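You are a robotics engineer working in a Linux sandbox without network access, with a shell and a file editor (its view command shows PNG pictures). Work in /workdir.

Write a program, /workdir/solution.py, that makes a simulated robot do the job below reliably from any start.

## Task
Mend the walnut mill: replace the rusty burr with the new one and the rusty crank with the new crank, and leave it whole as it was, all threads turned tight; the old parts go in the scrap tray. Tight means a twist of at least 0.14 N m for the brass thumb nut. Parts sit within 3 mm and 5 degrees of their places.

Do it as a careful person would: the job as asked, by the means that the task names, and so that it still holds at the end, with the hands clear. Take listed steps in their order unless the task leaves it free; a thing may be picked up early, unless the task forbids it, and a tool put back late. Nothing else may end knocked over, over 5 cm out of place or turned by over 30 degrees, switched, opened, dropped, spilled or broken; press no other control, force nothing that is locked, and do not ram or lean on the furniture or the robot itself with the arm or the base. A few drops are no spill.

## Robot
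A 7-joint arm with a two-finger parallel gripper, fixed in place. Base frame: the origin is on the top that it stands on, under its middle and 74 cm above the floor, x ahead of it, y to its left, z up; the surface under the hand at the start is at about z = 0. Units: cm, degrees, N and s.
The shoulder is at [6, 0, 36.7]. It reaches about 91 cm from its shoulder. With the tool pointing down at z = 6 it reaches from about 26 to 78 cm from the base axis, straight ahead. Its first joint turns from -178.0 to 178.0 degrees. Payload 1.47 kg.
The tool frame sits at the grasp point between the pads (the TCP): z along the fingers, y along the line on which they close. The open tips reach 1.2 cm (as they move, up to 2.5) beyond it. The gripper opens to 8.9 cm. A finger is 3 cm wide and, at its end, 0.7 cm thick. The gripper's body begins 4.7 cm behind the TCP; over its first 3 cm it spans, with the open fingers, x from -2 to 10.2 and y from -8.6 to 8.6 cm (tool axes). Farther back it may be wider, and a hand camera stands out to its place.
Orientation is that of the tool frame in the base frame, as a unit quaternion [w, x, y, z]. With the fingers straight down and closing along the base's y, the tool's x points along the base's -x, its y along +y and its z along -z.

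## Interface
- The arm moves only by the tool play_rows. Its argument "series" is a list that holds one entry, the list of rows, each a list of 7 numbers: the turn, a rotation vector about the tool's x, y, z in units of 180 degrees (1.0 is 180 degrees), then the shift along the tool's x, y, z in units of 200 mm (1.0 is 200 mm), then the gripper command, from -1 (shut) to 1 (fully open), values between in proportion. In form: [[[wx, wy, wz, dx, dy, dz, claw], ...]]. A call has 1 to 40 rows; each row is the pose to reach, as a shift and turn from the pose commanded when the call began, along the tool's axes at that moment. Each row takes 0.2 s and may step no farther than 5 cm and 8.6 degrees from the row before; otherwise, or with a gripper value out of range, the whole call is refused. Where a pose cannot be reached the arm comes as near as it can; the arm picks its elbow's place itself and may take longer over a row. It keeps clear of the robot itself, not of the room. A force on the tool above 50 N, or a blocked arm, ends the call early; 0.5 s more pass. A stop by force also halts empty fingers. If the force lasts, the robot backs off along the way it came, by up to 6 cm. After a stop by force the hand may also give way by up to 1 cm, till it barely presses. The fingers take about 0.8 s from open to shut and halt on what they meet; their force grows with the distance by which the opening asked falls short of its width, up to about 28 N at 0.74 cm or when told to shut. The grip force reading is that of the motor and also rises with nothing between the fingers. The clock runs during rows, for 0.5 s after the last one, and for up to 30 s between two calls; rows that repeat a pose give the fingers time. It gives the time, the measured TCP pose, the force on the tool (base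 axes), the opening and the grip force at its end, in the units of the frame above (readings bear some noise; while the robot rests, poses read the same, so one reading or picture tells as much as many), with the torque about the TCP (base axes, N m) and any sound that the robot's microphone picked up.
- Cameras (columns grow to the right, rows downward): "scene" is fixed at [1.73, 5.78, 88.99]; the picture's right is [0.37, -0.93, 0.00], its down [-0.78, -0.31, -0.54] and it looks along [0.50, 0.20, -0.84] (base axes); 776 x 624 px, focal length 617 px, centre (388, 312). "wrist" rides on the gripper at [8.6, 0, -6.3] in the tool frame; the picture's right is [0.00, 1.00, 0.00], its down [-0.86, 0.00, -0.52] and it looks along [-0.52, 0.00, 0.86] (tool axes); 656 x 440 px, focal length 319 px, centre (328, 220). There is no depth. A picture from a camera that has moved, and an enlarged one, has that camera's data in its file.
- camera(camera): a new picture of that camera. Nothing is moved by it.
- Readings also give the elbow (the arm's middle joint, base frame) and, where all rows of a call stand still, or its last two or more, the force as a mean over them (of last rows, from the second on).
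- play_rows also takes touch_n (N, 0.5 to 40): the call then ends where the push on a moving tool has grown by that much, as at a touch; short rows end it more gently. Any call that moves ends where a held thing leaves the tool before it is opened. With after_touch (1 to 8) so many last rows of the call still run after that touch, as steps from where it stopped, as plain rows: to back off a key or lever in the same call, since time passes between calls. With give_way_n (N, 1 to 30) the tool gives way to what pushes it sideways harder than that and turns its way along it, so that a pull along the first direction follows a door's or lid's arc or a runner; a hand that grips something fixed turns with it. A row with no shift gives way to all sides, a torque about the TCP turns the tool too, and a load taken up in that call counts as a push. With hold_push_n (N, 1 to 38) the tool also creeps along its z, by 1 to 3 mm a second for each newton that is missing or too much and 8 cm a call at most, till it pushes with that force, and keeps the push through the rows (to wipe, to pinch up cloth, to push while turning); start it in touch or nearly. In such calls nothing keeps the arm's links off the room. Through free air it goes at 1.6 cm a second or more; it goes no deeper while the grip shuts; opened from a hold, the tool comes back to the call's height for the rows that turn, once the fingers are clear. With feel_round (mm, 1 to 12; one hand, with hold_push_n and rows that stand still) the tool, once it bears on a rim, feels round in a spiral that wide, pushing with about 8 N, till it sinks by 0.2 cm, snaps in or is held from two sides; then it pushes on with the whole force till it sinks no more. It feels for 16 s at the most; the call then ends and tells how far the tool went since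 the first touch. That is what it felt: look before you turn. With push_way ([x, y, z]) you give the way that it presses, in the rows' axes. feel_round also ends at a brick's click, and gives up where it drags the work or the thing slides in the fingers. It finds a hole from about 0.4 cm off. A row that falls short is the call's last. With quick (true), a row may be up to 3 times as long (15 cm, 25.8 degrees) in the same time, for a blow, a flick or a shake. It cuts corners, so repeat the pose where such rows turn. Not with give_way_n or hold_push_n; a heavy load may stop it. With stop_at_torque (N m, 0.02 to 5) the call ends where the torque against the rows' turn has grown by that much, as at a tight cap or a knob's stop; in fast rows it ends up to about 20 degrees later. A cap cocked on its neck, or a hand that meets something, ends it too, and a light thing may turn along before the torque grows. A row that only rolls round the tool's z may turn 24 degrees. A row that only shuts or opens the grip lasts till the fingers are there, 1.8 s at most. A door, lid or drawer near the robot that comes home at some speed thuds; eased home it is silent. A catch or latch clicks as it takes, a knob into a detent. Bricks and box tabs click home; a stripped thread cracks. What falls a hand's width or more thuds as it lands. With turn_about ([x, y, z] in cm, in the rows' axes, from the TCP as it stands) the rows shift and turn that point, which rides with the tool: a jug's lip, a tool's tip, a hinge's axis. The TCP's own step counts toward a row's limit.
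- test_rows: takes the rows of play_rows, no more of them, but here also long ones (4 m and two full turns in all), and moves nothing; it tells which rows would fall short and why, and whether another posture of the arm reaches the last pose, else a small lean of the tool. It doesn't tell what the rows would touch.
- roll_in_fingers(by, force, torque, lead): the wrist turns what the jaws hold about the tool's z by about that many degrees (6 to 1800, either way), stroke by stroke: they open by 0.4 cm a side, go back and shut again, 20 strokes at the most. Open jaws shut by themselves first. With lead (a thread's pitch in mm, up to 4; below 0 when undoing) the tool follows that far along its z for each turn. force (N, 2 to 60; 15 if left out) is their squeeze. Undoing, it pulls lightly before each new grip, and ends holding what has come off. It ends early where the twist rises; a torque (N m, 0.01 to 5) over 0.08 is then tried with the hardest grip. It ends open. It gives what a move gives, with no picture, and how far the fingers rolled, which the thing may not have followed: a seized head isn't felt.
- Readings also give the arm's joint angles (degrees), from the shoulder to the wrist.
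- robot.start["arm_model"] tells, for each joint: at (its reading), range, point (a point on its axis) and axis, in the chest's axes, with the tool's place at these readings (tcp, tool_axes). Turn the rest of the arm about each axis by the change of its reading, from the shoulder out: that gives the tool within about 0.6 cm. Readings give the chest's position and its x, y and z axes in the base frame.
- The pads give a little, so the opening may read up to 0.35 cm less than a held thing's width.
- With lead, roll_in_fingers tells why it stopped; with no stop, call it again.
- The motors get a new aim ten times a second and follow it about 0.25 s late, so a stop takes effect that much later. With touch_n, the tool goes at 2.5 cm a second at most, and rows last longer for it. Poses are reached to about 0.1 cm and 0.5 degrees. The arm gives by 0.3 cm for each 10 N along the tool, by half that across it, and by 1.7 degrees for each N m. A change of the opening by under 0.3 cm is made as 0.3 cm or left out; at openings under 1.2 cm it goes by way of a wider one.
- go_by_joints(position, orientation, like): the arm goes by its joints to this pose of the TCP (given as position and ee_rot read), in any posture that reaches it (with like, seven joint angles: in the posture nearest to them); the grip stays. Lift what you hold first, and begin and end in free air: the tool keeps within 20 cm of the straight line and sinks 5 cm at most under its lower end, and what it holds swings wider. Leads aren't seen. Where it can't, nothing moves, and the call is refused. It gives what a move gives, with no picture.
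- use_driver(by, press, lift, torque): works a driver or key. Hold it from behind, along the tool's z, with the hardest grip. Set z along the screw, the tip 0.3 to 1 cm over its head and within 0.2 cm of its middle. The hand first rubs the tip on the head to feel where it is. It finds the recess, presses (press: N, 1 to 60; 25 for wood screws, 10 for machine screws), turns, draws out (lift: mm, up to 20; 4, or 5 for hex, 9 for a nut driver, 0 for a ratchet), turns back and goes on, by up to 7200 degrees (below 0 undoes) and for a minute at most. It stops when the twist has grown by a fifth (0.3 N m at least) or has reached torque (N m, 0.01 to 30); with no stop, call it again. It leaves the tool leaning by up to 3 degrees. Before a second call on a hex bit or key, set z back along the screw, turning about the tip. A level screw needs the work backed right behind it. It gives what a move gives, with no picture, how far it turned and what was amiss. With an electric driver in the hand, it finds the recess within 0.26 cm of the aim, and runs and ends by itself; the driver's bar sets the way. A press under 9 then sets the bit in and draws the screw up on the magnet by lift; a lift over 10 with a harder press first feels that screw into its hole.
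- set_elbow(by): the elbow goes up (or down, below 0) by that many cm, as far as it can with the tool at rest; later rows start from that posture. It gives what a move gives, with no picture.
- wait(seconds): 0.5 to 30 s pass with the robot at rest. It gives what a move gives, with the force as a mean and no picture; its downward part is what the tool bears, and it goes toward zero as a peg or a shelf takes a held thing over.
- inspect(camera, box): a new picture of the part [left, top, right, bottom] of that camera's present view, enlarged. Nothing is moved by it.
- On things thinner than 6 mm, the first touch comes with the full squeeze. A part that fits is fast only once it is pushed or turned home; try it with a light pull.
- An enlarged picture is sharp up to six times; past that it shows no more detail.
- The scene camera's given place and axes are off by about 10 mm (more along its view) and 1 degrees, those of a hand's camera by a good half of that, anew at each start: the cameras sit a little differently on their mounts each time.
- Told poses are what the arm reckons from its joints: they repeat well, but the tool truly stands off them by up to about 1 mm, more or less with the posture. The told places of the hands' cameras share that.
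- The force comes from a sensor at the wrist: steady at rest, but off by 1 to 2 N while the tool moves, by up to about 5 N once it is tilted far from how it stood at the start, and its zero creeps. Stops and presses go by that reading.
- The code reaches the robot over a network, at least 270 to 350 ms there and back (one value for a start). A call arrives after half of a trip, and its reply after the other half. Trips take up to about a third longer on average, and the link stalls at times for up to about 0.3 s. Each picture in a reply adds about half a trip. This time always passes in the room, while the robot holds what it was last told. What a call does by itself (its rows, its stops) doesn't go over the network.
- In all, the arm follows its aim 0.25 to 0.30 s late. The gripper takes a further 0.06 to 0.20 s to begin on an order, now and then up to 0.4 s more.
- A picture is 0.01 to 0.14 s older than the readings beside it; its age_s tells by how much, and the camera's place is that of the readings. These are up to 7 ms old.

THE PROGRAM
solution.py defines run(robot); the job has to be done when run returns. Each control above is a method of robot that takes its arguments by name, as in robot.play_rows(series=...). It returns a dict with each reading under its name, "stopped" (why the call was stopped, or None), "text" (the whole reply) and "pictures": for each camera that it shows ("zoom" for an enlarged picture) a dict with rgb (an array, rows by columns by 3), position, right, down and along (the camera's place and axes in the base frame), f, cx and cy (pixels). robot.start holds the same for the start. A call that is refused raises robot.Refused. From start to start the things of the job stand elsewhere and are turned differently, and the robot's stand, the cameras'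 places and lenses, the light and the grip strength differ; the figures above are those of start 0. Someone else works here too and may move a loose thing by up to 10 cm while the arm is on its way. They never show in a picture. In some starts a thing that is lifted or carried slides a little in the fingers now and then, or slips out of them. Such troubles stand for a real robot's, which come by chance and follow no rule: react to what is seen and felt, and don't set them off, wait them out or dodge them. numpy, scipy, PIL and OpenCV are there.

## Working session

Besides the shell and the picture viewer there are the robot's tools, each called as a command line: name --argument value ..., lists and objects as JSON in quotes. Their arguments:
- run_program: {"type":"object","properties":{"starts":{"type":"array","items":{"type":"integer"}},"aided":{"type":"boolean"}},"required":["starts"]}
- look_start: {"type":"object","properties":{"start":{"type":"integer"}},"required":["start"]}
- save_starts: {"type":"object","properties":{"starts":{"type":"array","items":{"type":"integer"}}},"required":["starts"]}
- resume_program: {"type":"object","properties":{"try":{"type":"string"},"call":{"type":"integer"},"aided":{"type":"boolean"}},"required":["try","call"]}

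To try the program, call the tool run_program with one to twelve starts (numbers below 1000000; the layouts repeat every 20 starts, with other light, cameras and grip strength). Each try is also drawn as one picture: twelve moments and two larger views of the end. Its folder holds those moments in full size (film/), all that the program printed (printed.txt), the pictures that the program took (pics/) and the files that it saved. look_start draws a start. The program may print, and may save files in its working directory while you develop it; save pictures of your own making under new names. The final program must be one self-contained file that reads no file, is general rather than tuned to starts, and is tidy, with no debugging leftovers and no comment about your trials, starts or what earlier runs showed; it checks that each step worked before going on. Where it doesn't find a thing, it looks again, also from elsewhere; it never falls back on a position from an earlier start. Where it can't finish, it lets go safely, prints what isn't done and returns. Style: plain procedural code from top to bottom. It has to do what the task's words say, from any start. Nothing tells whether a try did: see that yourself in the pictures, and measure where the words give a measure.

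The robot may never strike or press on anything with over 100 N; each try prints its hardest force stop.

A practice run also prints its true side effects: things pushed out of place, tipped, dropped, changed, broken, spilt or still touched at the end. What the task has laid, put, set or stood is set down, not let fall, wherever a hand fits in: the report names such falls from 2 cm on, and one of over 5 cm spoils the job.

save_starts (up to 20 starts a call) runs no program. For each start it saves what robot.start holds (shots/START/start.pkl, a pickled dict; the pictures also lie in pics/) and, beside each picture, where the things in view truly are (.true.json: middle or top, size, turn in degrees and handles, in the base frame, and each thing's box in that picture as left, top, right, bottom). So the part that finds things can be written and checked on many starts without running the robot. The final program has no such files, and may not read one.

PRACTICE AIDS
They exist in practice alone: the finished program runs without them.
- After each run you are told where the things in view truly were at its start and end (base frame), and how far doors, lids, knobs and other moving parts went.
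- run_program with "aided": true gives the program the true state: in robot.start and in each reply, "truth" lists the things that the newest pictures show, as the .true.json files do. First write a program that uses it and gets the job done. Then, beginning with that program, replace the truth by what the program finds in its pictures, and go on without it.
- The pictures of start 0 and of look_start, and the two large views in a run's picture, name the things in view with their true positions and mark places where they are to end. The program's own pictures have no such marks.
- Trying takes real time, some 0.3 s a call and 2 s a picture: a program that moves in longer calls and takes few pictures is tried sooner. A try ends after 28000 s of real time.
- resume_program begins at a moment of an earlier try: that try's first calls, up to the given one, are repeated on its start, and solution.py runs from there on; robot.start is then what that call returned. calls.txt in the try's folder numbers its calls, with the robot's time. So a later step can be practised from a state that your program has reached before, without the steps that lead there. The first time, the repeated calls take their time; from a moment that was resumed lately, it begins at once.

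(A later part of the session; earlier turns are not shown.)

```bash
cd /workdir; cat dev/p3.py
```

```text
# ---------------------------------------------------------------- looking and travelling

def snap(camera="wrist"):
    return view_of(S.robot.camera(camera=camera)["pictures"][camera], camera == "wrist")


def zoom(point, radius):
    """An enlarged picture from the hand camera of what lies within radius of a point."""
    p, R = pose_of(S.reply)
    eye = types.SimpleNamespace(**{**vars(S.eye), "origin": p + R @ S.eye.origin, "axes": R @ S.eye.axes})
    size = np.array(eye.image.shape[1::-1])
    half = size * np.clip(eye.f * radius / np.linalg.norm(point - eye.origin) / size[1], 1 / 12, 0.5) * 1.15
    middle = np.clip(project(eye, point), np.minimum(half, size / 2), np.maximum(size - half, size / 2))
    corners = np.clip([middle - half, middle + half], 0, size).round().astype(int)
    return view_of(S.robot.inspect(camera="wrist", box=corners.ravel().tolist())["pictures"]["zoom"])


def kind_of(name):
    return name.split()[-1]


def held_points():
    """Points on the outside of the held part, in the tool frame."""
    return S.held.offset + model_of(S.held.name)[0][::4, 0] @ S.held.turn.T if S.held else np.zeros((0, 3))


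def ease(p, R, gap, ignore=()):
    """The least of the hand's distance from other things and the arm's reach to spare."""
    margin = reach_margin(p, R)
    return margin if margin < 0 else min(1 + margin, room_at(p + hand_points(gap) @ R.T, ignore).min())


def travel(p, R):
    """Takes the hand up, across and down to a pose, as low as leaves room for it and what it holds."""
    body = np.vstack([hand_points(max(S.gap, S.reply["finger_gap"])), held_points()])
    low = held_points() @ S.R.T
    floor = 2.5 - low[:, 2].min(initial=-2.5)
    options = [(a, b) for a in [S.p[2], *np.arange(S.p[2] + 4, 48, 4)] for b in [p[2], *np.arange(p[2] + 4, 48, 4)]
               if min(a, b) >= min(floor, p[2], 30) or apart(p, S.p) < 1]
    best = None
    for a, b in sorted(options, key=lambda o: sum(o) + 0.1 * abs(o[0] - o[1])):
        poses = [(at(S.p, a), S.R)] + arc((at(S.p, a), S.R), (at(p, b), R))
        room = min(2.5 + 2 * reach_margin(*pose) for pose in poses[1:])
        if best is None or room > best[0]:
            room = min(room, room_at(np.array([q + body @ Q.T for q, Q in poses[::2] + poses[-1:]])).min())
        if best is None or room > best[0]:
            best = room, a, poses[1:]
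        if room >= 2.5:
            break
    _, a, poses = best
    rise = [(at(S.p, z), S.R) for z in np.arange(S.p[2] + 2, a + 0.1, 2)]
    top = poses[-1][0][2]
    sink = [(at(p, z), R) for z in np.arange(top - 2, p[2] - 0.1, -2)]
    play(rise + rise[-1:] + poses + poses[-1:] * bool(sink) + sink)
    if S.reply["stopped"]:
        raise Trouble("the arm met something on its way")


def go(p, R):
    """Travels to a pose, keeping the elbow up and the upper arm untwisted."""
    for _ in range(4):
        raise_elbow()
        if abs(S.reply["joint angles"][2]) > 50 or abs(S.reply["joint angles"][4]) > 130:
            if abs(S.reply["joint angles"][1]) > 7:
                travel(S.lookout, spin(UP, S.azimuth - bearing(S.p - SHOULDER)) @ S.R)
            else:
                move(S.p + 4 * UP, step=2)
            unfold(S.p, S.R)
        travel(p, R)
        q, Q = pose_of(S.reply)
        if np.linalg.norm(q - p) < 0.6 and np.degrees(Rotation.from_matrix(Q.T @ R).magnitude()) < 3:
            return raise_elbow()
    raise Trouble("the arm did not get where it was sent")


def survey(centre, azimuth):
    """Pictures from six places high above the bench."""
    views = []
    for out, across, pitch in [(-8, 0, 22), (-8, 16, 22), (12, 16, 34), (12, 0, 34), (12, -16, 34), (-8, -16, 22)]:
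        swing(centre + out * way(azimuth) + across * way(azimuth + 90), hand(azimuth, pitch))
        views.append(snap())
    return views


def look_until(what, find, views):
    """The best that a finder finds in the views; while it finds nothing, surveys from other places are added."""
    for aside in (25, -25):
        if not find(views):
            move(at(S.p, S.lookout[2]))
            views += survey(SHOULDER + spin(UP, aside) @ (S.lookout - SHOULDER), S.azimuth + aside)
    for best in find(views):
        return best
    raise Trouble(f"the {what} is nowhere to be seen")


def on_bench(found, least):
    """Those finds that are good enough and lie on open bench."""
    return [f for f in found if f[0] > least and room_at(at(f[1], 1.5)[None], ignore=list(S.places))[0] > 0]


def search(name, views, centre, span):
    """Where a loose part might be in the views, best first."""
    centre = at(centre, HEIGHT[kind_of(name)])
    if name == "nut":
        return on_bench(find_nut(views, centre, span), 0.4)
    if name == "new burr":
        return [f for f in on_bench(find_burr(views, centre, span), 0.45) if apart(f[1], S.mill) > 7]
    return on_bench(find_crank(views, centre - 0.3 * UP, span), 0.35)


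def look_closely(name):
    """Measures a loose part where it is believed to be; tells whether it is there."""
    p, yaw = S.places[name]
    if name == "nut":
        found, share = fit_nut(zoom(p, 3.2), p)
    elif name == "new burr":
        found, yaw, share = fit_burr(zoom(p, 2.6), p)
    else:
        found, yaw, share = fit_crank([zoom(p + 2.5 * way(yaw), 5.5)], p, yaw)
    note("look", name, found, yaw, share)
    if share > 0.7:
        S.places[name] = at(found, p[2]), yaw
    return share > 0.7


def find_again(name):
    """Looks round from here for a part that is not where it was."""
    p = S.places[name][0]
    found = search(name, [snap()], p, 16)
    if not found:
        raise Lost(name, p, "is not where it was")
    S.places[name] = at(found[0][1], p[2]), found[0][2]


# ---------------------------------------------------------------- handling parts

def grip_pose(name, grip, place=None):
    """The hand's pose for a grip, given as the spot on the part, the hand's yaw on it and its pitch."""
    p, yaw = place or S.places[name]
    spot, turn, pitch = grip
    along, depth, back = {"nut": (0, 1.0, 2.0), "shaft": (0, 1.7, 1.7), "hub sides": (0, 0.35, 1.95),
                          "hub ends": (0, 0, 2.03), "knob": (KNOB, -1.9, 1.3)}[spot]
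    R = hand(turn + (yaw if "crank" in name else 0), pitch)
    return p + along * way(yaw) - depth * UP - back * R[:, 2], R


OPENING = {"nut": 4.2, "shaft": 3.6, "hub sides": 4.0, "hub ends": 3.6, "knob": 3.8}
WIDTH = {"nut": 2.9, "shaft": 2.15, "hub sides": 2.8, "hub ends": 2.8, "knob": 2.35}


def grip_worth(name, grip, ignore=()):
    p, R = grip_pose(name, grip)
    room = ease(p, R, OPENING[grip[0]], (name, *ignore))
    return min(room, 2.5) - 0.02 * abs(grip[2]) - 0.002 * abs(polar(p, R)[3])


def all_round(spot, pitches):
    return [(spot, turn, pitch) for turn in range(0, 360, 15) for pitch in pitches]


def touch(z, force=3, step=0.15):
    """Goes down slowly, at most to z; tells whether something stopped it."""
    return bool(move(at(S.p, z), step=step, touch_n=force)["stopped"])


def take_hold(name, p, Q, width):
    """Shuts the fingers on a part whose pose and width are known; tells whether they have it."""
    opening, aimed = S.gap, S.R.T @ (p - S.p)
    gap = fingers(0, hold=2)
    if abs(gap - width) > 0.3:
        fingers(opening)
        return False
    q, R = pose_of(S.reply)
    offset = R.T @ (p - q)
    offset[1] = aimed[1]
    S.held = types.SimpleNamespace(name=name, width=gap, opening=opening, offset=offset, turn=R.T @ Q)
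    S.places.pop(name, None)
    S.origin[name] = p
    return True


def let_go():
    held, S.held = S.held, None
    fingers(held.opening, hold=1)


def held_pose():
    p, R = pose_of(S.reply)
    return p + R @ S.held.offset, R @ S.held.turn


def carrying(p, Q):
    """The hand's pose that gives the held part this pose."""
    R = Q @ S.held.turn.T
    return p - R @ S.held.offset, R


def held_face():
    """The edges on the held part's top face, as the hand camera sees them now."""
    view = zoom(held_pose()[0], 2.4)
    view.origin, view.axes, side = S.eye.origin, S.eye.axes, np.array([0, 1, 0])
    x, y = np.mgrid[-2:2:0.025, -2:2:0.025][..., None]
    face = sample(view.image, project(view, S.held.offset + x * np.cross(S.held.turn[:, 2], side) + y * side))
    return np.minimum(np.linalg.norm([ndimage.gaussian_gradient_magnitude(face[..., c], 1.5) for c in range(3)], axis=0), 0.12)


def has_slid():
    """Tells whether the held part has moved in the fingers since it was gripped."""
    rim = 36 if "crank" in S.held.name else 50
    scores = cv2.matchTemplate(held_face(), S.held.face[rim:-rim, rim:-rim], cv2.TM_CCOEFF_NORMED)
    shift = (np.array(np.unravel_index(scores.argmax(), scores.shape)) - rim) * 0.025
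    note("slid", S.held.name, shift, float(scores.max()))
    return abs(shift[0]) > 0.17


def pick_up(name, grips):
    """Picks a loose part off the bench with the best of the grips; False where none of them fits."""
    for _ in range(5):
        grip = max(grips, key=lambda g: grip_worth(name, g))
        note("grip", name, grip, grip_worth(name, grip))
        if grip_worth(name, grip) < 0.3:
            return False
        S.gap = OPENING[grip[0]]
        planned, R = grip_pose(name, grip)
        go(planned + 13 * UP, R)
        if not look_closely(name):
            find_again(name)
            continue
        p, R = grip_pose(name, grip)
        move(p + 3.5 * UP, R, step=2.5)
        if not look_closely(name) or apart(grip_pose(name, grip)[0], p) > 0.5:
            move(S.p + 10 * UP)
            continue
        p, R = grip_pose(name, grip)
        move(p + 3.0 * UP, R)
        if grip[0] == "hub ends":
            down = touch(p[2] - 0.5, force=2, step=0.12) and abs(S.p[2] - p[2]) < 0.35
            move(at(p, S.reply["position"][2] + 0.08))
        else:
            down = not touch(p[2], force=4, step=0.3)
        top, yaw = S.places[name]
        if down and take_hold(name, top, spin(UP, bearing(R[:, 0]) if name == "nut" else yaw), WIDTH[grip[0]]):
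            S.held.face = held_face()
            move(S.p + 2 * UP, step=0.5)
            return True
        move(S.p + 10 * UP, step=2)
    raise Lost(name, S.places[name][0], "could not be picked up")


def set_down(top, Q):
    """Lowers the held part until it rests in this pose, and lets go."""
    name = S.held.name
    p, R = carrying(top, Q)
    if apart(p, S.p) > 0.5 or S.p[2] < p[2] + 2:
        go(p + 4 * UP, R)
    move(p + 1.8 * UP, R, step=2)
    if not touch(p[2] - 1.0):
        raise Trouble(f"the {name} met nothing to rest on")
    move(at(S.p, S.reply["position"][2] + 0.05))
    S.places[name] = at(held_pose()[0], top[2]), bearing(Q[:, 0])
    let_go()
    move(S.p + 5 * UP, step=1.5)


def free_spot(grips=(), up=UP):
    """A pose on open bench near the mill for the held part, with up on top, where one of the grips can take it again."""
    name, level, options = S.held.name, Rotation.align_vectors([UP], [up])[0].as_matrix(), []
    height = -(np.vstack(solids_of(name)) @ up).min()
    for radius, angle, yaw in itertools.product((14, 18, 23), range(0, 360, 20), range(0, 360, 30)):
        top, Q = at(S.mill + radius * way(angle), height), spin(UP, yaw) @ level
        p, R = carrying(top, Q)
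        if reach_margin(p, R) > 1.5 and 24 < apart(top, SHOULDER) < 62 and not in_tray(top, -3):
            room = room_at(p + held_points() @ R.T).min()
            awkward = 0.002 * abs(polar(p, R)[3]) + 0.1 * abs(apart(top, SHOULDER) - 45) * (up[2] < 0.9)
            options.append((min(room, 7) / 2 - 0.03 * apart(p, S.p) - awkward, top, yaw, Q))
    best = None
    for score, top, yaw, Q in sorted(options, key=lambda o: -o[0])[:80]:
        again = max([ease(*grip_pose(name, g, (top, yaw)), OPENING[g[0]]) for g in grips], default=3)
        room = min(ease(*carrying(top, Q), S.held.opening), again, 3)
        if room > 1 and (best is None or score + room > best[0]):
            best = score + room, top, Q
    if best is None:
        raise Trouble(f"no free spot for the {name}")
    return best[1:]


def in_tray(p, margin):
    middle, yaw = S.places["tray"]
    x, y, _ = (p - middle) @ spin(UP, yaw)
    return abs(x) < 9.2 - margin and abs(y) < 6.7 - margin


def tray_spots(name):
    """Places and yaws for a part inside the tray, each with the room that it leaves for the burr."""
    middle, tray_yaw = S.places["tray"]
    grid = np.array([[x, y, 0] for x in np.arange(-6, 6.1, 1) for y in np.arange(-3.6, 3.7, 0.9)])
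    tops = at(middle, 0.4 + HEIGHT[kind_of(name)]) + grid @ spin(UP, tray_yaw).T
    room = room_at(tops * [1, 1, 0] + UP, [name]) - 2.2
    if "burr" in name:
        return [(top, yaw, min(r, 2.5)) for top, r in zip(tops, room) if r > 0.5 for yaw in range(0, 360, 15)]
    reach = np.array([reach_margin(at(top, 9), hand(bearing(top - SHOULDER), 24)) for top in tops])
    spots = []
    for top, yaw in itertools.product(tops[::2], tray_yaw + np.arange(0, 360, 15)):
        if in_tray(top, 2.7) and in_tray(top + KNOB * way(yaw), 2.2):
            posts = [(*(top + r * way(yaw))[:2], 1.9 - 0.07 * r, 9) for r in np.linspace(0, KNOB, 5)]
            left = np.minimum.reduce([room, reach + 0.5, post_distance(tops, posts) - 2.2]).max()
            spots.append((top, yaw, 3 * min(left, 1.0) + 0.5 * min(left, 2.5) - 2))
    return spots


def best_in_tray(name, offset, turn, opening):
    """The easiest of the tray's spots for a part held this way."""
    options, tips = [], np.array([[x, y * (opening / 2 + 0.9), 2.4] for x in (-1.5, 1.5) for y in (-1, 1)])
    for top, yaw, score in tray_spots(name):
        R = spin(UP, yaw) @ turn.T
        p = top - R @ offset
        if all(in_tray(tip, 0.7) or tip[2] > 4 for tip in p + tips @ R.T) and reach_margin(p, R) > 0:
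            options.append((score + min(reach_margin(p, R), 2) - 0.002 * abs(polar(p, R)[3]), top, yaw, p, R))
    options = sorted(options, key=lambda o: -o[0])[:40]
    return max([(score + 3 * min(ease(p, R, opening, [name]) - 1, 0.3), top, yaw)
                for score, top, yaw, p, R in options], key=lambda o: o[0], default=(-99, None, None))


def check_tray():
    """Looks whether the tray still stands where it did, and follows it if not."""
    middle, yaw = S.places["tray"]
    view = snap()
    x, y = np.meshgrid(*[np.arange(-25, 25, 0.5)] * 2)
    pixels = project(view, at(middle, 2) + np.stack([x, y, 0 * x], -1) @ spin(UP, yaw).T)
    red, wood = sample(stuff(view, "red"), pixels), sample(stuff(view, "wood"), pixels)
    misplaced = red[~box(x, y, 22, 17)].sum() + wood[box(x, y, 16.5, 11.5)].sum()
    note("tray", misplaced / 4, red.sum() / 4)
    if misplaced < 30 and red.sum() > 150:
        return True
    go(S.lookout, hand(S.azimuth, 31))
    _, found, new_yaw = look_until("scrap tray", lambda views: find_tray(views, middle, 25), survey(S.lookout, S.azimuth))
    turn = wrap(new_yaw - yaw, 180)
    for name, (p, own_yaw) in [place for place in S.places.items() if in_tray(place[1][0], 0)]:
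        S.places[name] = found + spin(UP, turn) @ (p - middle), own_yaw + turn
< truncated lines 342-360 >
...urn
    raise Trouble(f"found no room in the tray for the {name}")


def take_for_scrap(name, grips, sag=0):
    """Takes an old part off the spindle or the bench with a grip that also reaches into the tray."""
    top, yaw = S.places[name]
    on_mill = top[2] > 12

    def frame(grip):
        return spin(UP, yaw if "crank" in name else grip[1]) @ spin([0, 1, 0], sag)

    def worth(grip):
        p, R = grip_pose(name, grip)
        here = grip_worth(name, grip, ["mill"] * int(on_mill))
        return -99 if here < 0.3 else here + best_in_tray(name, R.T @ (top - p), R.T @ frame(grip), OPENING[grip[0]])[0]

    grip = max(grips, key=worth)
    note("grip", name, grip, worth(grip))
    if worth(grip) < -90:
        raise Trouble(f"no grip takes the {name} to the tray")
    p, R = grip_pose(name, grip)
    S.gap = OPENING[grip[0]]
    go(p + 6 * UP, R)
    move(p + 2.5 * UP, step=2)
    if touch(p[2], force=4, step=0.3) or not take_hold(name, top, frame(grip), WIDTH[grip[0]]):
        raise Lost(name, top, "could not be gripped")
    move(at(S.p, p[2] + 1.5), step=0.3)
    if on_mill:
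        move(at(S.p, p[2] + SPINDLE_TOP + 1.5 - (top[2] - HEIGHT[kind_of(name)])), step=1.0)


def lower_onto(axis, yaw, rim, seat, step):
    """Lowers the held part over the spindle, from the rim down onto its seat; tells whether it got there.

    Where it meets the rim, it is tried a step aside.
    """
    height, deep = HEIGHT[kind_of(S.held.name)], rim - seat > 2
    for x, y in [(0, 0), (1, 0), (-1, 0), (2, 0), (-2, 0), (0, 1), (0, -1), (1.5, 1), (-1.5, -1), (1.5, -1), (-1.5, 1)]:
        offset = step * spin(UP, bearing(S.R[:, 0])) @ [x, y, 0]
        p, R = carrying(at(axis, rim + height) + offset, spin(UP, yaw))
        move(p + 0.35 * UP, R, step=0.5, hold=1)
        if has_slid():
            break
        stopped = touch(p[2] - 0.7, step=0.1)
        if not stopped and deep:
            stopped = touch(p[2] - (rim - seat) + 0.8, force=8, step=0.4)
        if not stopped:
            touch(p[2] - (rim - seat) - 0.6, force=6 if deep else 3, step=0.12)
        under = held_pose()[0][2] - height
        note("lowered", offset, under - seat, S.reply["force"])
        if under < seat + (1.2 if deep else 0.3):
            return True
        move(at(S.p, max(S.p[2], p[2]) + 0.5), step=0.5)
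    move(S.p + 1.5 * UP, step=0.5)
    return False


# ---------------------------------------------------------------- the nut

def stroke(angle, per_row=24, hold=0, **options):
    """Turns the hand about the spindle, following the thread while it holds the nut."""
    n = int(abs(angle) / per_row) + 1
    rise = PITCH * angle / 360 * (S.gap == 0)
    poses = [(S.p + rise * k / n * UP, spin(S.R[:, 2], -angle * k / n) @ S.R) for k in range(1, n + 1)]
    return play(poses + poses[-1:] * hold, **options)


def on_thread():
    """Pulls lightly at the nut and tells whether the thread holds it."""
    z = S.p[2]
    before = move(hold=2)["mean force"][2]
    after = move(at(S.p, z + 0.35), step=0.12, hold=3)["mean force"][2]
    note("pull", before, after)
    if after - before < -1.5 or after < S.weightless - 2.5:
        move(at(S.p, z))
        return True
    return False


def remove_nut():
    S.gap = OPENING["nut"]
    go(at(S.mill, 21), hand(bearing(S.mill - SHOULDER) - 145))
    move(at(S.mill, NUT_TOP + 3.2))
    if touch(NUT_TOP + 1.0, force=4, step=0.3):
        raise Trouble("the fingers do not get round the nut")
    S.weightless = move(hold=3)["mean force"][2]
    for count in range(14):
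        if not take_hold("nut", at(S.mill, S.p[2] - 1.0), spin(UP, bearing(S.R[:, 0])), WIDTH["nut"]):
            raise Trouble("could not take hold of the nut")
        stroke(290)
        if count >= 3 and not on_thread():
            move(S.p + 2 * UP, step=0.5)
            return set_down(*free_spot(all_round("nut", [0])[::3]))
        let_go()
        stroke(-290)
    raise Trouble("the nut does not come off")


def start_nut():
    """Brings the nut onto the spindle and gives it a first turn; tells whether the thread has taken it."""
    Q = spin(UP, bearing(S.mill - SHOULDER) + 145)
    p, R = carrying(at(S.mill, SPINDLE_TOP + HEIGHT["nut"]), Q)
    go(p + 2 * UP, R)
    S.weightless = move(hold=3)["mean force"][2]
    move(p + 0.6 * UP, R, step=0.5, hold=1)
    if not has_slid() and touch(p[2] - 0.7, step=0.1):
        note("nut touches", S.p - p, S.reply["force"])
        move(at(S.p, S.reply["position"][2] - 0.08))
        stroke(-290, 12)
        if on_thread():
            return True
    move(S.p + 2 * UP, step=0.5)
    return False


def tighten():
    """Turns the nut down, stroke by stroke, until it bears the twist at rest."""
    top = at(S.mill, SPINDLE_TOP + HEIGHT["nut"] - 0.1)
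    for _ in range(16):
        let_go()
        move(at(S.mill, top[2] + 1.0), hand(bearing(S.R[:, 0])))
        stroke(145 - wrap(bearing(S.R[:, 0]) - bearing(S.mill - SHOULDER)))
        idle = move(hold=2)["moment"][2]
        if not take_hold("nut", top, np.eye(3), WIDTH["nut"]):
            raise Trouble("could not take hold of the nut")
        if stroke(-260, 12, stop_at_torque=0.12)["stopped"]:
            twists = []
            while len(twists) < 32 and max(twists, default=0) < TWIST + 0.08:
                twists.append(stroke(-1.3, hold=1)["moment"][2] - idle)
            note("twist", np.array(twists), top[2])
            if np.mean(twists[-3:]) > TWIST or twists[-1] > TWIST + 0.08:
                return top[2]
        else:
            top[2] -= PITCH * 260 / 360
    let_go()
    raise Trouble("the nut does not get tight")


def fit_the_nut():
    grips = all_round("nut", [0])
    if S.setbacks:
        crank_yaw(SAG)
    for _ in range(5):
        if not pick_up("nut", grips):
            raise Lost("nut", S.places["nut"][0], "lies where the hand cannot get at it")
        if start_nut():
            break
        set_down(*free_spot(grips))
    else:
        raise Trouble("the nut does not take the thread")
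    height = tighten()
    let_go()
    move(S.p + 5 * UP, step=1.5)
    if height > NUT_TOP + 0.35:
        raise Trouble("the nut binds before it is down on the crank")


# ---------------------------------------------------------------- the steps

def look_round():
    """Finds the mill, the tray and the new parts, and maps the free room."""
    scene = view_of(S.robot.start["pictures"]["scene"], on_hand=False)
    aim = scene.origin + scene.axes[:, 2] * (12 - scene.origin[2]) / scene.axes[2, 2]
    S.azimuth = bearing(aim - SHOULDER)
    S.lookout = at(SHOULDER + np.clip(apart(aim, SHOULDER), 36, 44) * way(S.azimuth), 45)
    move(at(S.p, S.lookout[2]))
    move(S.lookout)
    unfold(S.lookout, hand(S.azimuth, 31))
    views = survey(S.lookout, S.azimuth)
    S.first_survey = list(views)
    measure_wood(views)
    _, guess, _ = look_until("mill", lambda views: find_nut_on_mill(views, S.lookout), views)
    outward, close = bearing(guess - SHOULDER), []
    swing(at(guess, 38), hand(outward))
    for z, turn, aside in [(32, 0, 0), (32, 0, 10), (32, 0, -10), (32, 120, 0), (22, 120, 0), (22, 0, 0), (22, -120, 0), (32, -120, 0)]:
        swing(at(guess, z) + aside * way(outward + 90), hand(outward + turn))
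        close.append(zoom(guess, 3.0 if z < 25 else 4.2))
        if z > 25 and not aside:
            views.append(snap())
    S.mill = calibrate(close, guess)
    if S.mill is None:
        raise Trouble("the nut on the mill cannot be made out")
    S.yaw, _ = crank_direction(views[6:] + close, S.mill)
    _, middle, yaw = look_until("scrap tray", lambda views: find_tray(views, S.mill, 50), views)
    S.places = {"mill": (S.mill, S.yaw), "tray": (middle, yaw)}
    known = [(*S.mill[:2], 9, 1)] + [(*(middle + a * way(yaw))[:2], 9, 1) for a in (-4, 0, 4)]
    map_room(views, known)
    for name in ("new burr", "new crank"):
        _, p, yaw = look_until(name, lambda views: search(name, views, S.mill, 50), views)
        S.places[name] = at(p, HEIGHT[kind_of(name)]), yaw
    map_room(views, known + posts_of("new crank"))
    S.places["rusty crank"] = at(S.mill, SHOULDER_TOP + 1.25), S.yaw
    note("survey", S.mount, S.places)


def look_at_crank(height):
    """An enlarged picture of the crank on the mill, from above."""
    go(at(S.mill, height), hand(S.yaw + 180 * (abs(wrap(S.yaw - bearing(S.mill - SHOULDER))) > 90)))
    return zoom(at(S.mill + 3 * way(S.yaw), SHOULDER_TOP + 1), 6)


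def remove_crank():
    top, _ = S.places["rusty crank"]
    if top[2] > 12:
        yaw, share = crank_direction([look_at_crank(27)], S.mill - 0.5 * UP)
        note("old crank", yaw, share)
        if share < 0.55:
            raise Lost("rusty crank", top, "is not to be seen on the mill")
        S.places["rusty crank"] = top + 0.1 * way(yaw), yaw
        take_for_scrap("rusty crank", [("hub sides", turn, pitch) for turn in (0, 180) for pitch in (0, 10, -10, 20, -20, 30)], SAG)
    else:
        take_for_scrap("rusty crank", [("knob", turn, pitch) for turn in range(0, 360, 45) for pitch in (0, 15, 30)])
    scrap()


def remove_burr():
    top, _ = S.places.setdefault("rusty burr", (at(S.mill, BURR_TOP), 0))
    turns = bearing(top - SHOULDER) + np.array([0] if top[2] > 12 else [0, 70, -70, 140, -140])
    take_for_scrap("rusty burr", [("shaft", turn, pitch) for turn in turns for pitch in (0, 12, -12, 24, -20)])
    scrap()


def measure_square():
    """The middle and the yaw of the square on the seated burr, seen from two sides."""
    seated, views = at(S.mill, BURR_TOP), []
    for turn in (-70, 70):
        yaw = bearing(S.mill - SHOULDER) + turn
        go(at(S.mill - 4 * way(yaw), 20), hand(yaw))
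        views.append(zoom(seated, 2.2))
    edges = np.vstack([circle(1.1, -0.9), square(1.4, 0)])
    p, R, share = fit_edges(views, edges, seated, spin(UP, square_yaw(views, seated)), [0.2, 0.2, 0.3, 0, 0, 0], (0.15, 0.08, 0.05))
    note("burr seated", p - seated, wrap(bearing(R[:, 0]) - S.yaw, 90), share)
    if share < 0.45 or abs(p[2] - BURR_TOP) > 0.3:
        raise Lost("new burr", seated, "is not to be seen on its seat")
    return p, S.yaw + wrap(bearing(R[:, 0]) - S.yaw, 90)


def fit_the_burr():
    grips, seated = all_round("shaft", [0, 10, -10, 20, -20]), at(S.mill, BURR_TOP)
    for _ in range(5):
        if not pick_up("new burr", grips):
            raise Lost("new burr", S.places["new burr"][0], "stands where the hand cannot get at it")
        yaw = min(S.yaw + 1.5 + np.arange(0, 360, 90), key=lambda y: abs(polar(*carrying(seated, spin(UP, y)))[3]))
        go(*carrying(at(S.mill, SPINDLE_TOP + HEIGHT["burr"] + 1.5), spin(UP, yaw)))
        if lower_onto(S.mill, yaw, SPINDLE_TOP, BURR_TOP - HEIGHT["burr"], 0.15):
            break
        set_down(*free_spot(grips[::15]))
    else:
        raise Trouble("the new burr does not go down the spindle")
    for last in (False, False, True):
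        move(at(S.p, S.reply["position"][2] + 0.05))
        let_go()
        move(at(S.p, 20), step=1.5)
        S.square = measure_square()
        error = S.square[1] - S.yaw - 1.5
        if abs(error) < 2.1 or last:
            break
        p, R = grip_pose("new burr", ("shaft", bearing(S.R[:, 0]), 0), (seated, 0))
        move(at(p, 20), R)
        if touch(p[2], force=4, step=0.3) or not take_hold("new burr", seated, np.eye(3), WIDTH["shaft"]):
            raise Trouble("could not take hold of the new burr to turn it")
        stroke(-error, 6)


def hang_crank(yaw):
    """Lets go of the seated crank so that it rests on the hopper's rim and bears against the square."""
    pivot = at(held_pose()[0] + 1.1 * way(yaw), SHOULDER_TOP)
    offset, turn = S.held.offset, S.held.turn

    def hanging(tilt, out, up):
        Q = spin(UP, yaw) @ spin([0, 1, 0], tilt)
        R = Q @ turn.T
        return pivot + Q @ [out - 1.1, 0, 1.1] + up * UP - R @ offset, R

    play([hanging(0, 0, 0), hanging(4, 0, 0)] + [hanging(SAG, -0.1, 0)] * 4)
    let_go()
    for _ in range(3):
        # One finger presses on the arm and draws it outwards as the hand opens; the other never rubs the hub.
        move(*hanging(SAG, -0.1, -0.3), step=0.1, hold=1, gap=OPENING["hub ends"])
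        play([hanging(SAG, -0.1, -0.4)] * 4, gap=4.8)
        move(S.p + 0.7 * UP, step=0.05, hold=2)
        hub, Q = at(S.square[0], SHOULDER_TOP + 1.3), spin(UP, yaw) @ spin([0, 1, 0], SAG)
        p, R, share = fit_edges([zoom(hub + 2.5 * way(yaw), 5)], crank_edges(), hub, Q, [0.3, 0.3, 0.3, 3, 5, 5])
        note("crank hangs", p - hub, Rotation.from_matrix(R).as_euler("ZYX", degrees=True), share)
        if R[2, 0] > -np.sin(np.radians(SAG + 2)):
            break
    move(S.p + 4 * UP, step=0.5)
    S.places["new crank"] = hub, yaw


def fit_the_crank():
    ends = [("hub ends", turn, 0) for turn in (90, -90)]
    middle, yaw = S.square
    for _ in range(6):
        if pick_up("new crank", ends):
            go(*carrying(at(middle, SPINDLE_TOP + 1.1 + 1.5), spin(UP, yaw)))
            if lower_onto(middle, yaw, BURR_TOP, SHOULDER_TOP, 0.12):
                return hang_crank(yaw)
            move(S.p + 1.5 * UP, step=0.5)
        elif not pick_up("new crank", all_round("knob", [0, 10, -10, 20, -20])):
            raise Lost("new crank", S.places["new crank"][0], "lies where the hand cannot get at it")
        set_down(*free_spot(ends))
    raise Trouble("the new crank does not go onto the burr's square")


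def crank_yaw(sag):
    """The yaw of the new crank on the mill, where it hangs down by sag."""
    view, hub = look_at_crank(25), at(S.mill, SHOULDER_TOP + 1.1 + 0.02 * sag)
    poses = [(hub, spin(UP, yaw) @ spin([0, 1, 0], sag)) for yaw in S.yaw + np.arange(-30, 30.1, 1)]
    best = poses[contrast([view], crank_edges(hole=False), poses, 0.08).argmax()]
    _, R, share = fit_edges([view], crank_edges(hole=False), *best, [0, 0.05, 0, 0, 0, 3], (0.12, 0.07))
    note("crank yaw", wrap(bearing(R[:, 0]) - S.yaw), share)
    if share < 0.4:
        raise Lost("new crank", hub, "is not to be seen on the mill")
    return S.yaw + wrap(bearing(R[:, 0]) - S.yaw)


def set_crank_straight():
    """Tightening drags the crank round; turns it back by its knob to where the old one pointed."""
    hub = at(S.mill, SHOULDER_TOP + 1.1)
    for _ in range(4):
        yaw = crank_yaw(0)
        if abs(yaw - S.yaw) < 1.8:
            return
        S.places["new crank"] = hub, yaw
        grip = max(all_round("knob", [0, 15, -15, 30]), key=lambda g: grip_worth("new crank", g))
        p, R = grip_pose("new crank", grip)
        S.gap = OPENING["knob"]
        go(p + 5 * UP, R)
        if touch(p[2], force=4, step=0.3) or not take_hold("new crank", hub, spin(UP, yaw), WIDTH["knob"]):
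            raise Trouble("could not take hold of the new crank's knob")
        move(*grip_pose("new crank", grip, (hub, S.yaw)), step=0.2, hold=2)
        let_go()
        move(S.p + 5 * UP, step=1.5)
    raise Trouble("the new crank does not keep its angle")
```

```bash
cd /workdir; cat dev/p5.py
```

```text
# ---------------------------------------------------------------- getting fallen parts back

def views_round(point, radius):
    """Enlarged pictures of a point from four well-spread directions with a clear line of sight."""
    options = []
    for turn, pitch, distance in itertools.product(range(-150, 151, 30), (0, 15, -12, 35, 50), (25, 32)):
        R = hand(bearing(point - SHOULDER) + turn, pitch)
        sight = R @ S.eye.axes[:, 2]
        p = point - distance * sight - R @ S.eye.origin
        if ease(p, R, 8.9) > 2.5:
            clear = min(room_at(point - np.arange(5, distance, 2)[:, None] * sight).min(), 4)
            options.append((0.1 * clear - 0.01 * distance - 0.001 * abs(pitch) - 2 * max(0, sight[2] + 0.82), turn, sight, p, R))
    chosen, views = [], []
    for _ in range(4 * bool(options)):
        chosen.append(max(options, key=lambda o: o[0] + min([np.linalg.norm(o[2] - c[2]) for c in chosen] + [0.7])))
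    for _, _, _, p, R in sorted(chosen, key=lambda o: o[1]):
        go(p, R)
        views.append(zoom(point, radius))
    return views


def locate(name, expected, sure):
    """The full pose of a part that is expected near a point; unless that is sure, the whole bench is searched first."""
    best = None, None, 0.33
    for near_only in [True] * sure + [False, False]:
        spots = [expected]
        if not near_only:
            go(S.lookout, hand(S.azimuth, 31))
            spots = fresh_spots(name, survey(S.lookout, S.azimuth)) + [S.origin.get(name, expected), at(S.mill, 12)]
            spots = sorted(spots, key=lambda spot: apart(spot, expected) + 6 * (spot is spots[-1]))
        for spot in spots:
            views = views_round(spot, {"nut": 5, "burr": 7.5, "crank": 9}[kind_of(name)])
            for seed in range(3 * bool(views)):
                found = fit_fallen(views, name, spot, seed)
                note("fallen", name, spot, found[0], "tilt %.0f" % np.degrees(np.arccos(found[1][2, 2])), found[2])
                best = max(best, found, key=lambda f: f[2])
                if not 0.15 < found[2] < 0.45:
                    break
            if best[2] > 0.4:
                break
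        if best[0] is not None:
            p, Q, _ = best
            lowest = p[2] + (np.vstack(solids_of(name)) @ Q[2]).min()
            return p - UP * lowest * (lowest < 0.25), Q
    raise Trouble(f"the {name} is nowhere to be seen")


def pinches_of(name):
    """Lines inside a part that the pads may close on: both ends, the width, and the closing axis unless it is round."""
    if name == "nut":
        return [((0, 0, -0.1), (0, 0, -1.2), 2.9, None), ((-0.6, 0, -0.95), (0.6, 0, -0.95), 1.9, (0, 0, 1))]
    if "burr" in name:
        return [((0, 0, -1.1), (0, 0, -5.1), 2.15, None)]
    return [((KNOB, 0, 1.0), (KNOB, 0, 2.6), 2.35, None), ((-1.2, 0, -0.55), (1.2, 0, -0.55), 2.8, (0, 1, 0)),
            ((2, 0, -0.8), (6.5, 0, -0.8), 1.6, (0, 1, 0)), ((0, -1.2, -0.55), (0, 1.2, -0.55), 1.1, (0, 0, 1))]


def clear_of_bench(heights, ups, gap):
    """The room to spare under the finger tips and the body, for TCP heights and the upward directions in the tool frame."""
    tips = block((-1.5, 1.5), gap + 1.6, (2.5,))
    body = hand_points(gap)
    body = body[spatial.ConvexHull(body).vertices]
    return heights + np.minimum((ups @ tips.T).min(1) - 0.12, (ups @ body[body[:, 2] < -2].T).min(1) - 0.45)


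def in_the_way(x, y, z, gap):
    """Tells which points, in the tool frame, the hand would run into as it comes in along its fingers."""
    outer = gap / 2 + 0.3 + np.interp(z, [-4.4, -2.5, 0, 1.3], [6, 2.5, 2.0, 0.9])
    return (abs(x) < 1.75) & (abs(y) > gap / 2 - 0.25) & (abs(y) < outer) & (z < 2.75) | (z < -3.8)


def grips_on(name, p, Q, slack):
    """Ways to pinch a part where it lies and lay it down again, the most upright first.

    Each is its merit, the hand's pose, the part's width there, and the direction in the part's frame that ends up on top.
    """
    rng, points, count, found = np.random.default_rng(S.shifts), model_of(name)[0][:, 0], 200000, []
    for a, b, width, axis in pinches_of(name):
        y = unit(np.outer(rng.choice([-1, 1], count), axis) if axis else rng.normal(size=(count, 3)) * [1, 1, 0])
        z = unit(np.cross(y, rng.normal(size=(count, 3))))
        G, line = np.stack([np.cross(y, z), y, z], -1), np.linspace(a, b, 12)
        t = line[rng.integers(12, size=count)] - np.einsum("nij,nj->ni", G, rng.uniform([-1.3, 0, 1], [1.3, 0, 2.3], (count, 3)))
        room = clear_of_bench(p[2] + t @ Q[2], Q[2] @ G, width + slack)
        keep = (room > 0) & (z @ Q[2] < -0.45)
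        keep[keep] = room_by_mill(p + (t[keep, None] + finger_tips(width + slack) @ G[keep].transpose(0, 2, 1)) @ Q.T).min(1) > 0
        G, t, room = (v[keep][:12000] for v in (G, t, room))
        x, y, z = np.einsum("nji,nmj->inm", G, line - t[:, None])
        contact = ((abs(x) < 1.4) & (abs(z - 1) < 1.3)).mean(1) * np.linalg.norm(line[-1] - line[0])
        fits = (contact > 0.35) & ~in_the_way(*np.einsum("nji,nmj->inm", G, points - t[:, None]), width + slack).any(1)
        sideways = -G[:, :, 2] * ([0, 1, 0] if "crank" in name else [1, 1, 0])
        for tilt in {"nut": (0, 15, 30, 90, 105, 180), "burr": (0, 18, 98), "crank": (0, 15, 35, 90, 130)}[kind_of(name)]:
            ups = np.cos(np.radians(tilt)) * UP + np.sin(np.radians(tilt)) * unit(sideways)
            in_tool = np.einsum("nj,nji->ni", ups, G)
            spare = clear_of_bench((t * ups).sum(1) - (ups @ points.T).min(1), in_tool, width + slack)
            leans = 2 + G[:, :, 2] @ Q[2] + in_tool[:, 2]
            merit = np.minimum(contact, 1.5) + 3 * np.minimum(room, 0.25) + np.minimum(spare, 0.2) - 1.5 * leans - tilt / 30
            good = np.flatnonzero(fits & (spare > -0.4) & (in_tool[:, 2] < -0.35))
            found += [(merit[i], p + Q @ t[i], Q @ G[i], width, ups[i]) for i in good[::len(good) // 1500 + 1]]
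    return sorted(found, key=lambda grip: -grip[0])


def finger_tips(gap):
    return np.vstack([block((-1.5, 0, 1.5), gap + y, (2.45,)) for y in (0, 1.5)])


@functools.lru_cache
def mill_section():
    """The distance to the mill's spindle, burr, hopper and column, by height and radius in half millimetres."""
    outline = [(0, SPINDLE_TOP), (0.5, SPINDLE_TOP), (1.1, BURR_TOP), (1.1, 8.3), (2.5, 8.3), (5.0, 10.4), (5.0, RIM_TOP),
               (5.3, RIM_TOP), (5.3, 10.2), (3.2, 8.0), (3.2, 0), (0, 0)]
    solid = cv2.fillPoly(np.zeros((600, 400), np.uint8), [np.round(np.array(outline) * 20).astype(np.int32)], 1)
    return ndimage.distance_transform_edt(solid == 0) / 20


def room_by_mill(points):
    out = np.linalg.norm(points[..., :2] - S.mill[:2], axis=-1)
    return ndimage.map_coordinates(mill_section(), [20 * points[..., 2], 20 * out], order=1, mode="nearest")


def room_for(points):
    """As room_at, but with room in the hopper and under it."""
    return np.minimum.reduce([room_by_mill(points), post_distance(points, posts_of("mill")[2:]), room_at(points, ["mill"])]).min()


def room_for_hand(p, R, gap):
    """The room round the hand at a pose and on its way in along the fingers; below 0 where the arm cannot get there."""
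    if min(reach_margin(p, R), reach_margin(p - 4 * R[:, 2] + 4 * UP, R)) < 0.5:
        return -1
    tips = np.vstack([finger_tips(gap) - [0, 0, back] for back in range(5)])
    room = room_for(p + tips @ R.T)
    for spacing, room_of in [(1.0, lambda points: room_by_mill(points).min()), (2.2, room_for)]:
        body = hand_points(gap, spacing)
        body = np.vstack([body[body[:, 2] < 0.1], body[body[:, 2] < 0.1] - [0, 0, 4]])
        room = min(room, room_of(p + body @ R.T) - 0.3) if room > 0 else room
    return room


def best_grip_on(name, p, Q):
    """The best of the grips that leave room for the hand, with its opening; None where there is none."""
    best = -99, None
    for slack in (1.2, 0.7):
        for merit, tcp, R, width, up in grips_on(name, p, Q, slack):
            if merit < best[0]:
                break
            room = room_for_hand(tcp, R, width + slack)
            merit -= 2 * max(0.6 - room, 0) + 0.15 * max(4 - reach_margin(tcp, R), 0)
            if room > 0.05 and merit > best[0]:
                best = merit, (tcp, R, width, width + slack, up)
        if best[1]:
            note("any grip", best[0], best[1][0], polar(*best[1][:2]), *best[1][2:])
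            return best[1]


def reach_in(p, R, gap):
    """Brings the hand to a pose along its fingers; tells whether it got there."""
    S.gap = gap
    go(p - 4 * R[:, 2] + 4 * UP, R)
    move(p - 4 * R[:, 2], step=1.5)
    move(p, step=0.2, touch_n=3)
    return np.linalg.norm(S.p - p) < 0.45


def back_out():
    move(S.p - 4 * S.R[:, 2], step=1)
    move(S.p + 4 * UP, step=2)


def nudge(name, placed):
    """Pushes a part on the bench, given as points on it, into the open with the shut fingers; tells where to."""
    rng, middle, low, pushes = np.random.default_rng(S.shifts), placed.mean(0), placed[:, 2].min(), []
    for heading in map(way, range(0, 360, 15)):
        path = min(room_for(placed + k * heading + 0.5 * UP) for k in range(1, 6))
        gain = min(room_at(placed + 5 * heading + 6 * UP).min(), 8) + 4 * min(path, 0.5)
        for aim in rng.choice(placed, 2500):
            R, back = spin(rng.normal(0, 20, 3) * [1, 1, 0], 1) @ hand(rng.uniform(0, 360)), rng.uniform(1.5, 5)
            start = at(aim - back * heading, low + 0.35 + 1.5 * abs(R[2, 0]) + 0.8 * abs(R[2, 1])) - 2.45 * R[:, 2]
            if R[2, 2] < -0.55 and low < 4 and not in_the_way(*((placed - start) @ R).T, 0).any():
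                off_middle = abs(np.cross(aim - middle, heading)[2])
                pushes.append((gain + R[2, 2] ** 2 - 0.1 * back - 0.4 * off_middle, start, R, (back + 3) * heading))
    for _, start, R, push in sorted(pushes, key=lambda o: -o[0]):
        if all(room_for_hand(start + k * push, R, 0) > 0.15 for k in (1, 0, 0.5, 0.25, 0.75)):
            note("nudge", start, polar(start, R), push)
            if reach_in(start, R, 0):
                move(S.p + push, step=0.3, touch_n=6)
                move(S.p - 0.6 * unit(push))
            back_out()
            return middle + 4 * unit(push)
    raise Trouble(f"the {name} lies where the hand cannot get at it")


def shift(name, p, Q):
    """Takes a part as it lies and sets it on open bench, as near upright as the hand can turn it; tells where."""
    points = model_of(name)[0][:, 0]
    placed, grip = p + points @ Q.T, best_grip_on(name, p, Q)
    S.shifts += 1
    if grip is None:
        return nudge(name, placed)
    tcp, R, width, opening, up = grip
    if not reach_in(tcp, R, opening) or not take_hold(name, p, Q, width):
        back_out()
        return placed.mean(0)
    if placed[:, 2].min() > 4:
        move(S.p + (SPINDLE_TOP + 1.5 - placed[:, 2].min()) * UP, step=0.4)
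    else:
        nearest = np.linalg.norm(placed[:, :2] - S.mill[:2], axis=1).min()
        move(S.p + 2 * UP, step=0.4)
        move(S.p + max(6.5 - nearest, 0) * way(bearing(placed.mean(0) - S.mill)), step=0.5)
        move(at(S.p, max(S.p[2], 12)), step=1.5)
    top, Q = free_spot(up=up)
    set_down(top, Q)
    return top + Q @ points.mean(0)


def recover(name, expected):
    """Finds a part that got away and has it stand on open bench, or lie in the tray if it is scrap."""
    points, sure = model_of(name)[0][:, 0], False
    S.done.discard(name)
    for _ in range(10):
        S.places.pop(name, None)
        fingers(max(S.gap, S.reply["finger_gap"] + 1.4))
        move(S.p + 4 * UP, step=1.5)
        S.gap = 8.9
        p, Q = locate(name, expected, sure)
        placed = p + points @ Q.T
        expected, sure = placed.mean(0), True
        if name == "nut":
            S.done.add("nut off")
            if Q[2, 2] > 0.96 and apart(p, S.mill) < 0.5 and p[2] > SPINDLE_TOP:
                return S.done.discard("nut off")
        if "rusty" in name and placed[:, 2].min() < 1 and all(in_tray(q, 0.2) for q in placed):
            S.places[name], S.tumbled[name] = (p, 0), placed[::4] - p
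            return S.done.add(name)
        stands = Q[2, 2] > 0.997 and placed[:, 2].min() < 0.2
        in_the_open = room_at(placed).min() > 1.5 and 24 < apart(p, SHOULDER) < 66
        if stands and in_the_open and all(apart(p, tried) > 1 for tried in S.tried):
            S.places[name] = at(p, HEIGHT[kind_of(name)]), bearing(Q[:, 0])
            return S.tried.append(p)
        over_it = [other for other, (q, _) in S.places.items() if "crank" in other and q[2] > 12]
        if over_it and apart(expected, S.mill) < 5.5 and expected[2] > 7:
            recover(over_it[0], S.places[over_it[0]][0])
            continue
        try:
            expected = shift(name, p, Q)
        except Lost as lost:
            expected, sure = lost.place, False
    raise Trouble(f"could not get the {name} back")


def seat_hopper():
    """Looks whether a falling part has knocked the loose hopper askew, and sets it back by its wall if so."""
    seated, edges = at(S.mill, RIM_TOP), circle(5.15, 0, 60)
    tilts = [spin(way(yaw), tilt) for tilt in range(0, 31, 2) for yaw in range(0, 360, 10)]
    poses = [(seated + 7.5 * (Q[:, 2] - UP) + 2 * np.hypot(*Q[:2, 2]) * UP, Q) for Q in tilts]
    for _ in range(4):
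        views = views_round(seated, 8)
        p, Q, share = fit_edges(views, edges, *poses[contrast(views, edges, poses, 0.2).argmax()], [0.5, 0.5, 0.5, 5, 5, 0], (0.3, 0.15))
        note("hopper", p - seated, np.degrees(np.arccos(Q[2, 2])), share)
        if apart(p, seated) < 0.5 and Q[2, 2] > np.cos(np.radians(5)):
            return
        grips = [(5.1 * way(side) + 1.0 * UP, hand(side + turn)) for side in range(0, 360, 15) for turn in (90, -90)]
        spot, R = max(grips, key=lambda g: apart(p + Q @ g[0], seated) + 3 * min(
            ease(p + Q @ g[0], Q @ g[1], 2.4, ["mill"]), ease(seated + g[0], g[1], 2.4, ["mill"]), 1.5))
        if reach_in(p + Q @ spot, Q @ R, 2.4) and fingers(0, hold=2) > 0.1:
            move(S.p + 0.3 * UP, step=0.1)
            move(seated + spot + 0.8 * UP, R, step=0.2, touch_n=10)
            touch(seated[2] + spot[2] - 0.3, force=4, step=0.1)
        fingers(2.4, hold=1)
        back_out()
    raise Trouble("the hopper does not sit straight")


# ---------------------------------------------------------------- the job

STEPS = {"nut off": remove_nut, "rusty crank": remove_crank, "rusty burr": remove_burr, "new burr": fit_the_burr,
         "new crank": fit_the_crank, "nut": fit_the_nut, "crank straight": set_crank_straight}
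OUTCOMES = ["nut taken off", "rusty crank in the tray", "rusty burr in the tray", "new burr fitted",
            "new crank fitted", "nut turned tight", "crank set to its old angle"]


def begin(robot):
    S.robot, S.reply, S.held, S.gap, S.mount = robot, robot.start, None, 8.9, np.zeros(6)
    S.places, S.origin, S.tumbled, S.tried, S.done, S.setbacks, S.shifts = {}, {}, {}, [], set(), 0, 0
    S.p, S.R = pose_of(robot.start)
    S.eye = view_of(robot.start["pictures"]["wrist"])
    S.eye.origin, S.eye.axes = S.R.T @ (S.eye.origin - S.p), S.R.T @ S.eye.axes


def mend():
    """Takes the first open step until none is left, getting back any part that is lost on the way."""
    while len(S.done) < len(STEPS):
        step = next(step for step in STEPS if step not in S.done)
        note("STEP", step)
        try:
            STEPS[step]()
            S.done.add(step)
        except Lost as lost:
            S.setbacks += 1
            note("LOST", lost)
            if S.setbacks > 10:
                raise
            recover(lost.name, lost.place)
            seat_hopper()


def let_go_safely():
    """Sets down what is held, on open bench if it can and else straight below."""
    with contextlib.suppress(Trouble):
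        if S.held:
            set_down(*free_spot(up=held_pose()[1][2]))
    with contextlib.suppress(Trouble):
        if S.held:
            touch(0, step=0.4)
            let_go()


def run(robot):
    begin(robot)
    try:
        look_round()
        mend()
        note("DONE")
    except (Trouble, robot.Refused) as trouble:
        print(f"Stopped: {trouble}.")
        print("Not done:", ", ".join(outcome for step, outcome in zip(STEPS, OUTCOMES) if step not in S.done))
        let_go_safely()
    move(S.p + 8 * UP, step=2)
```

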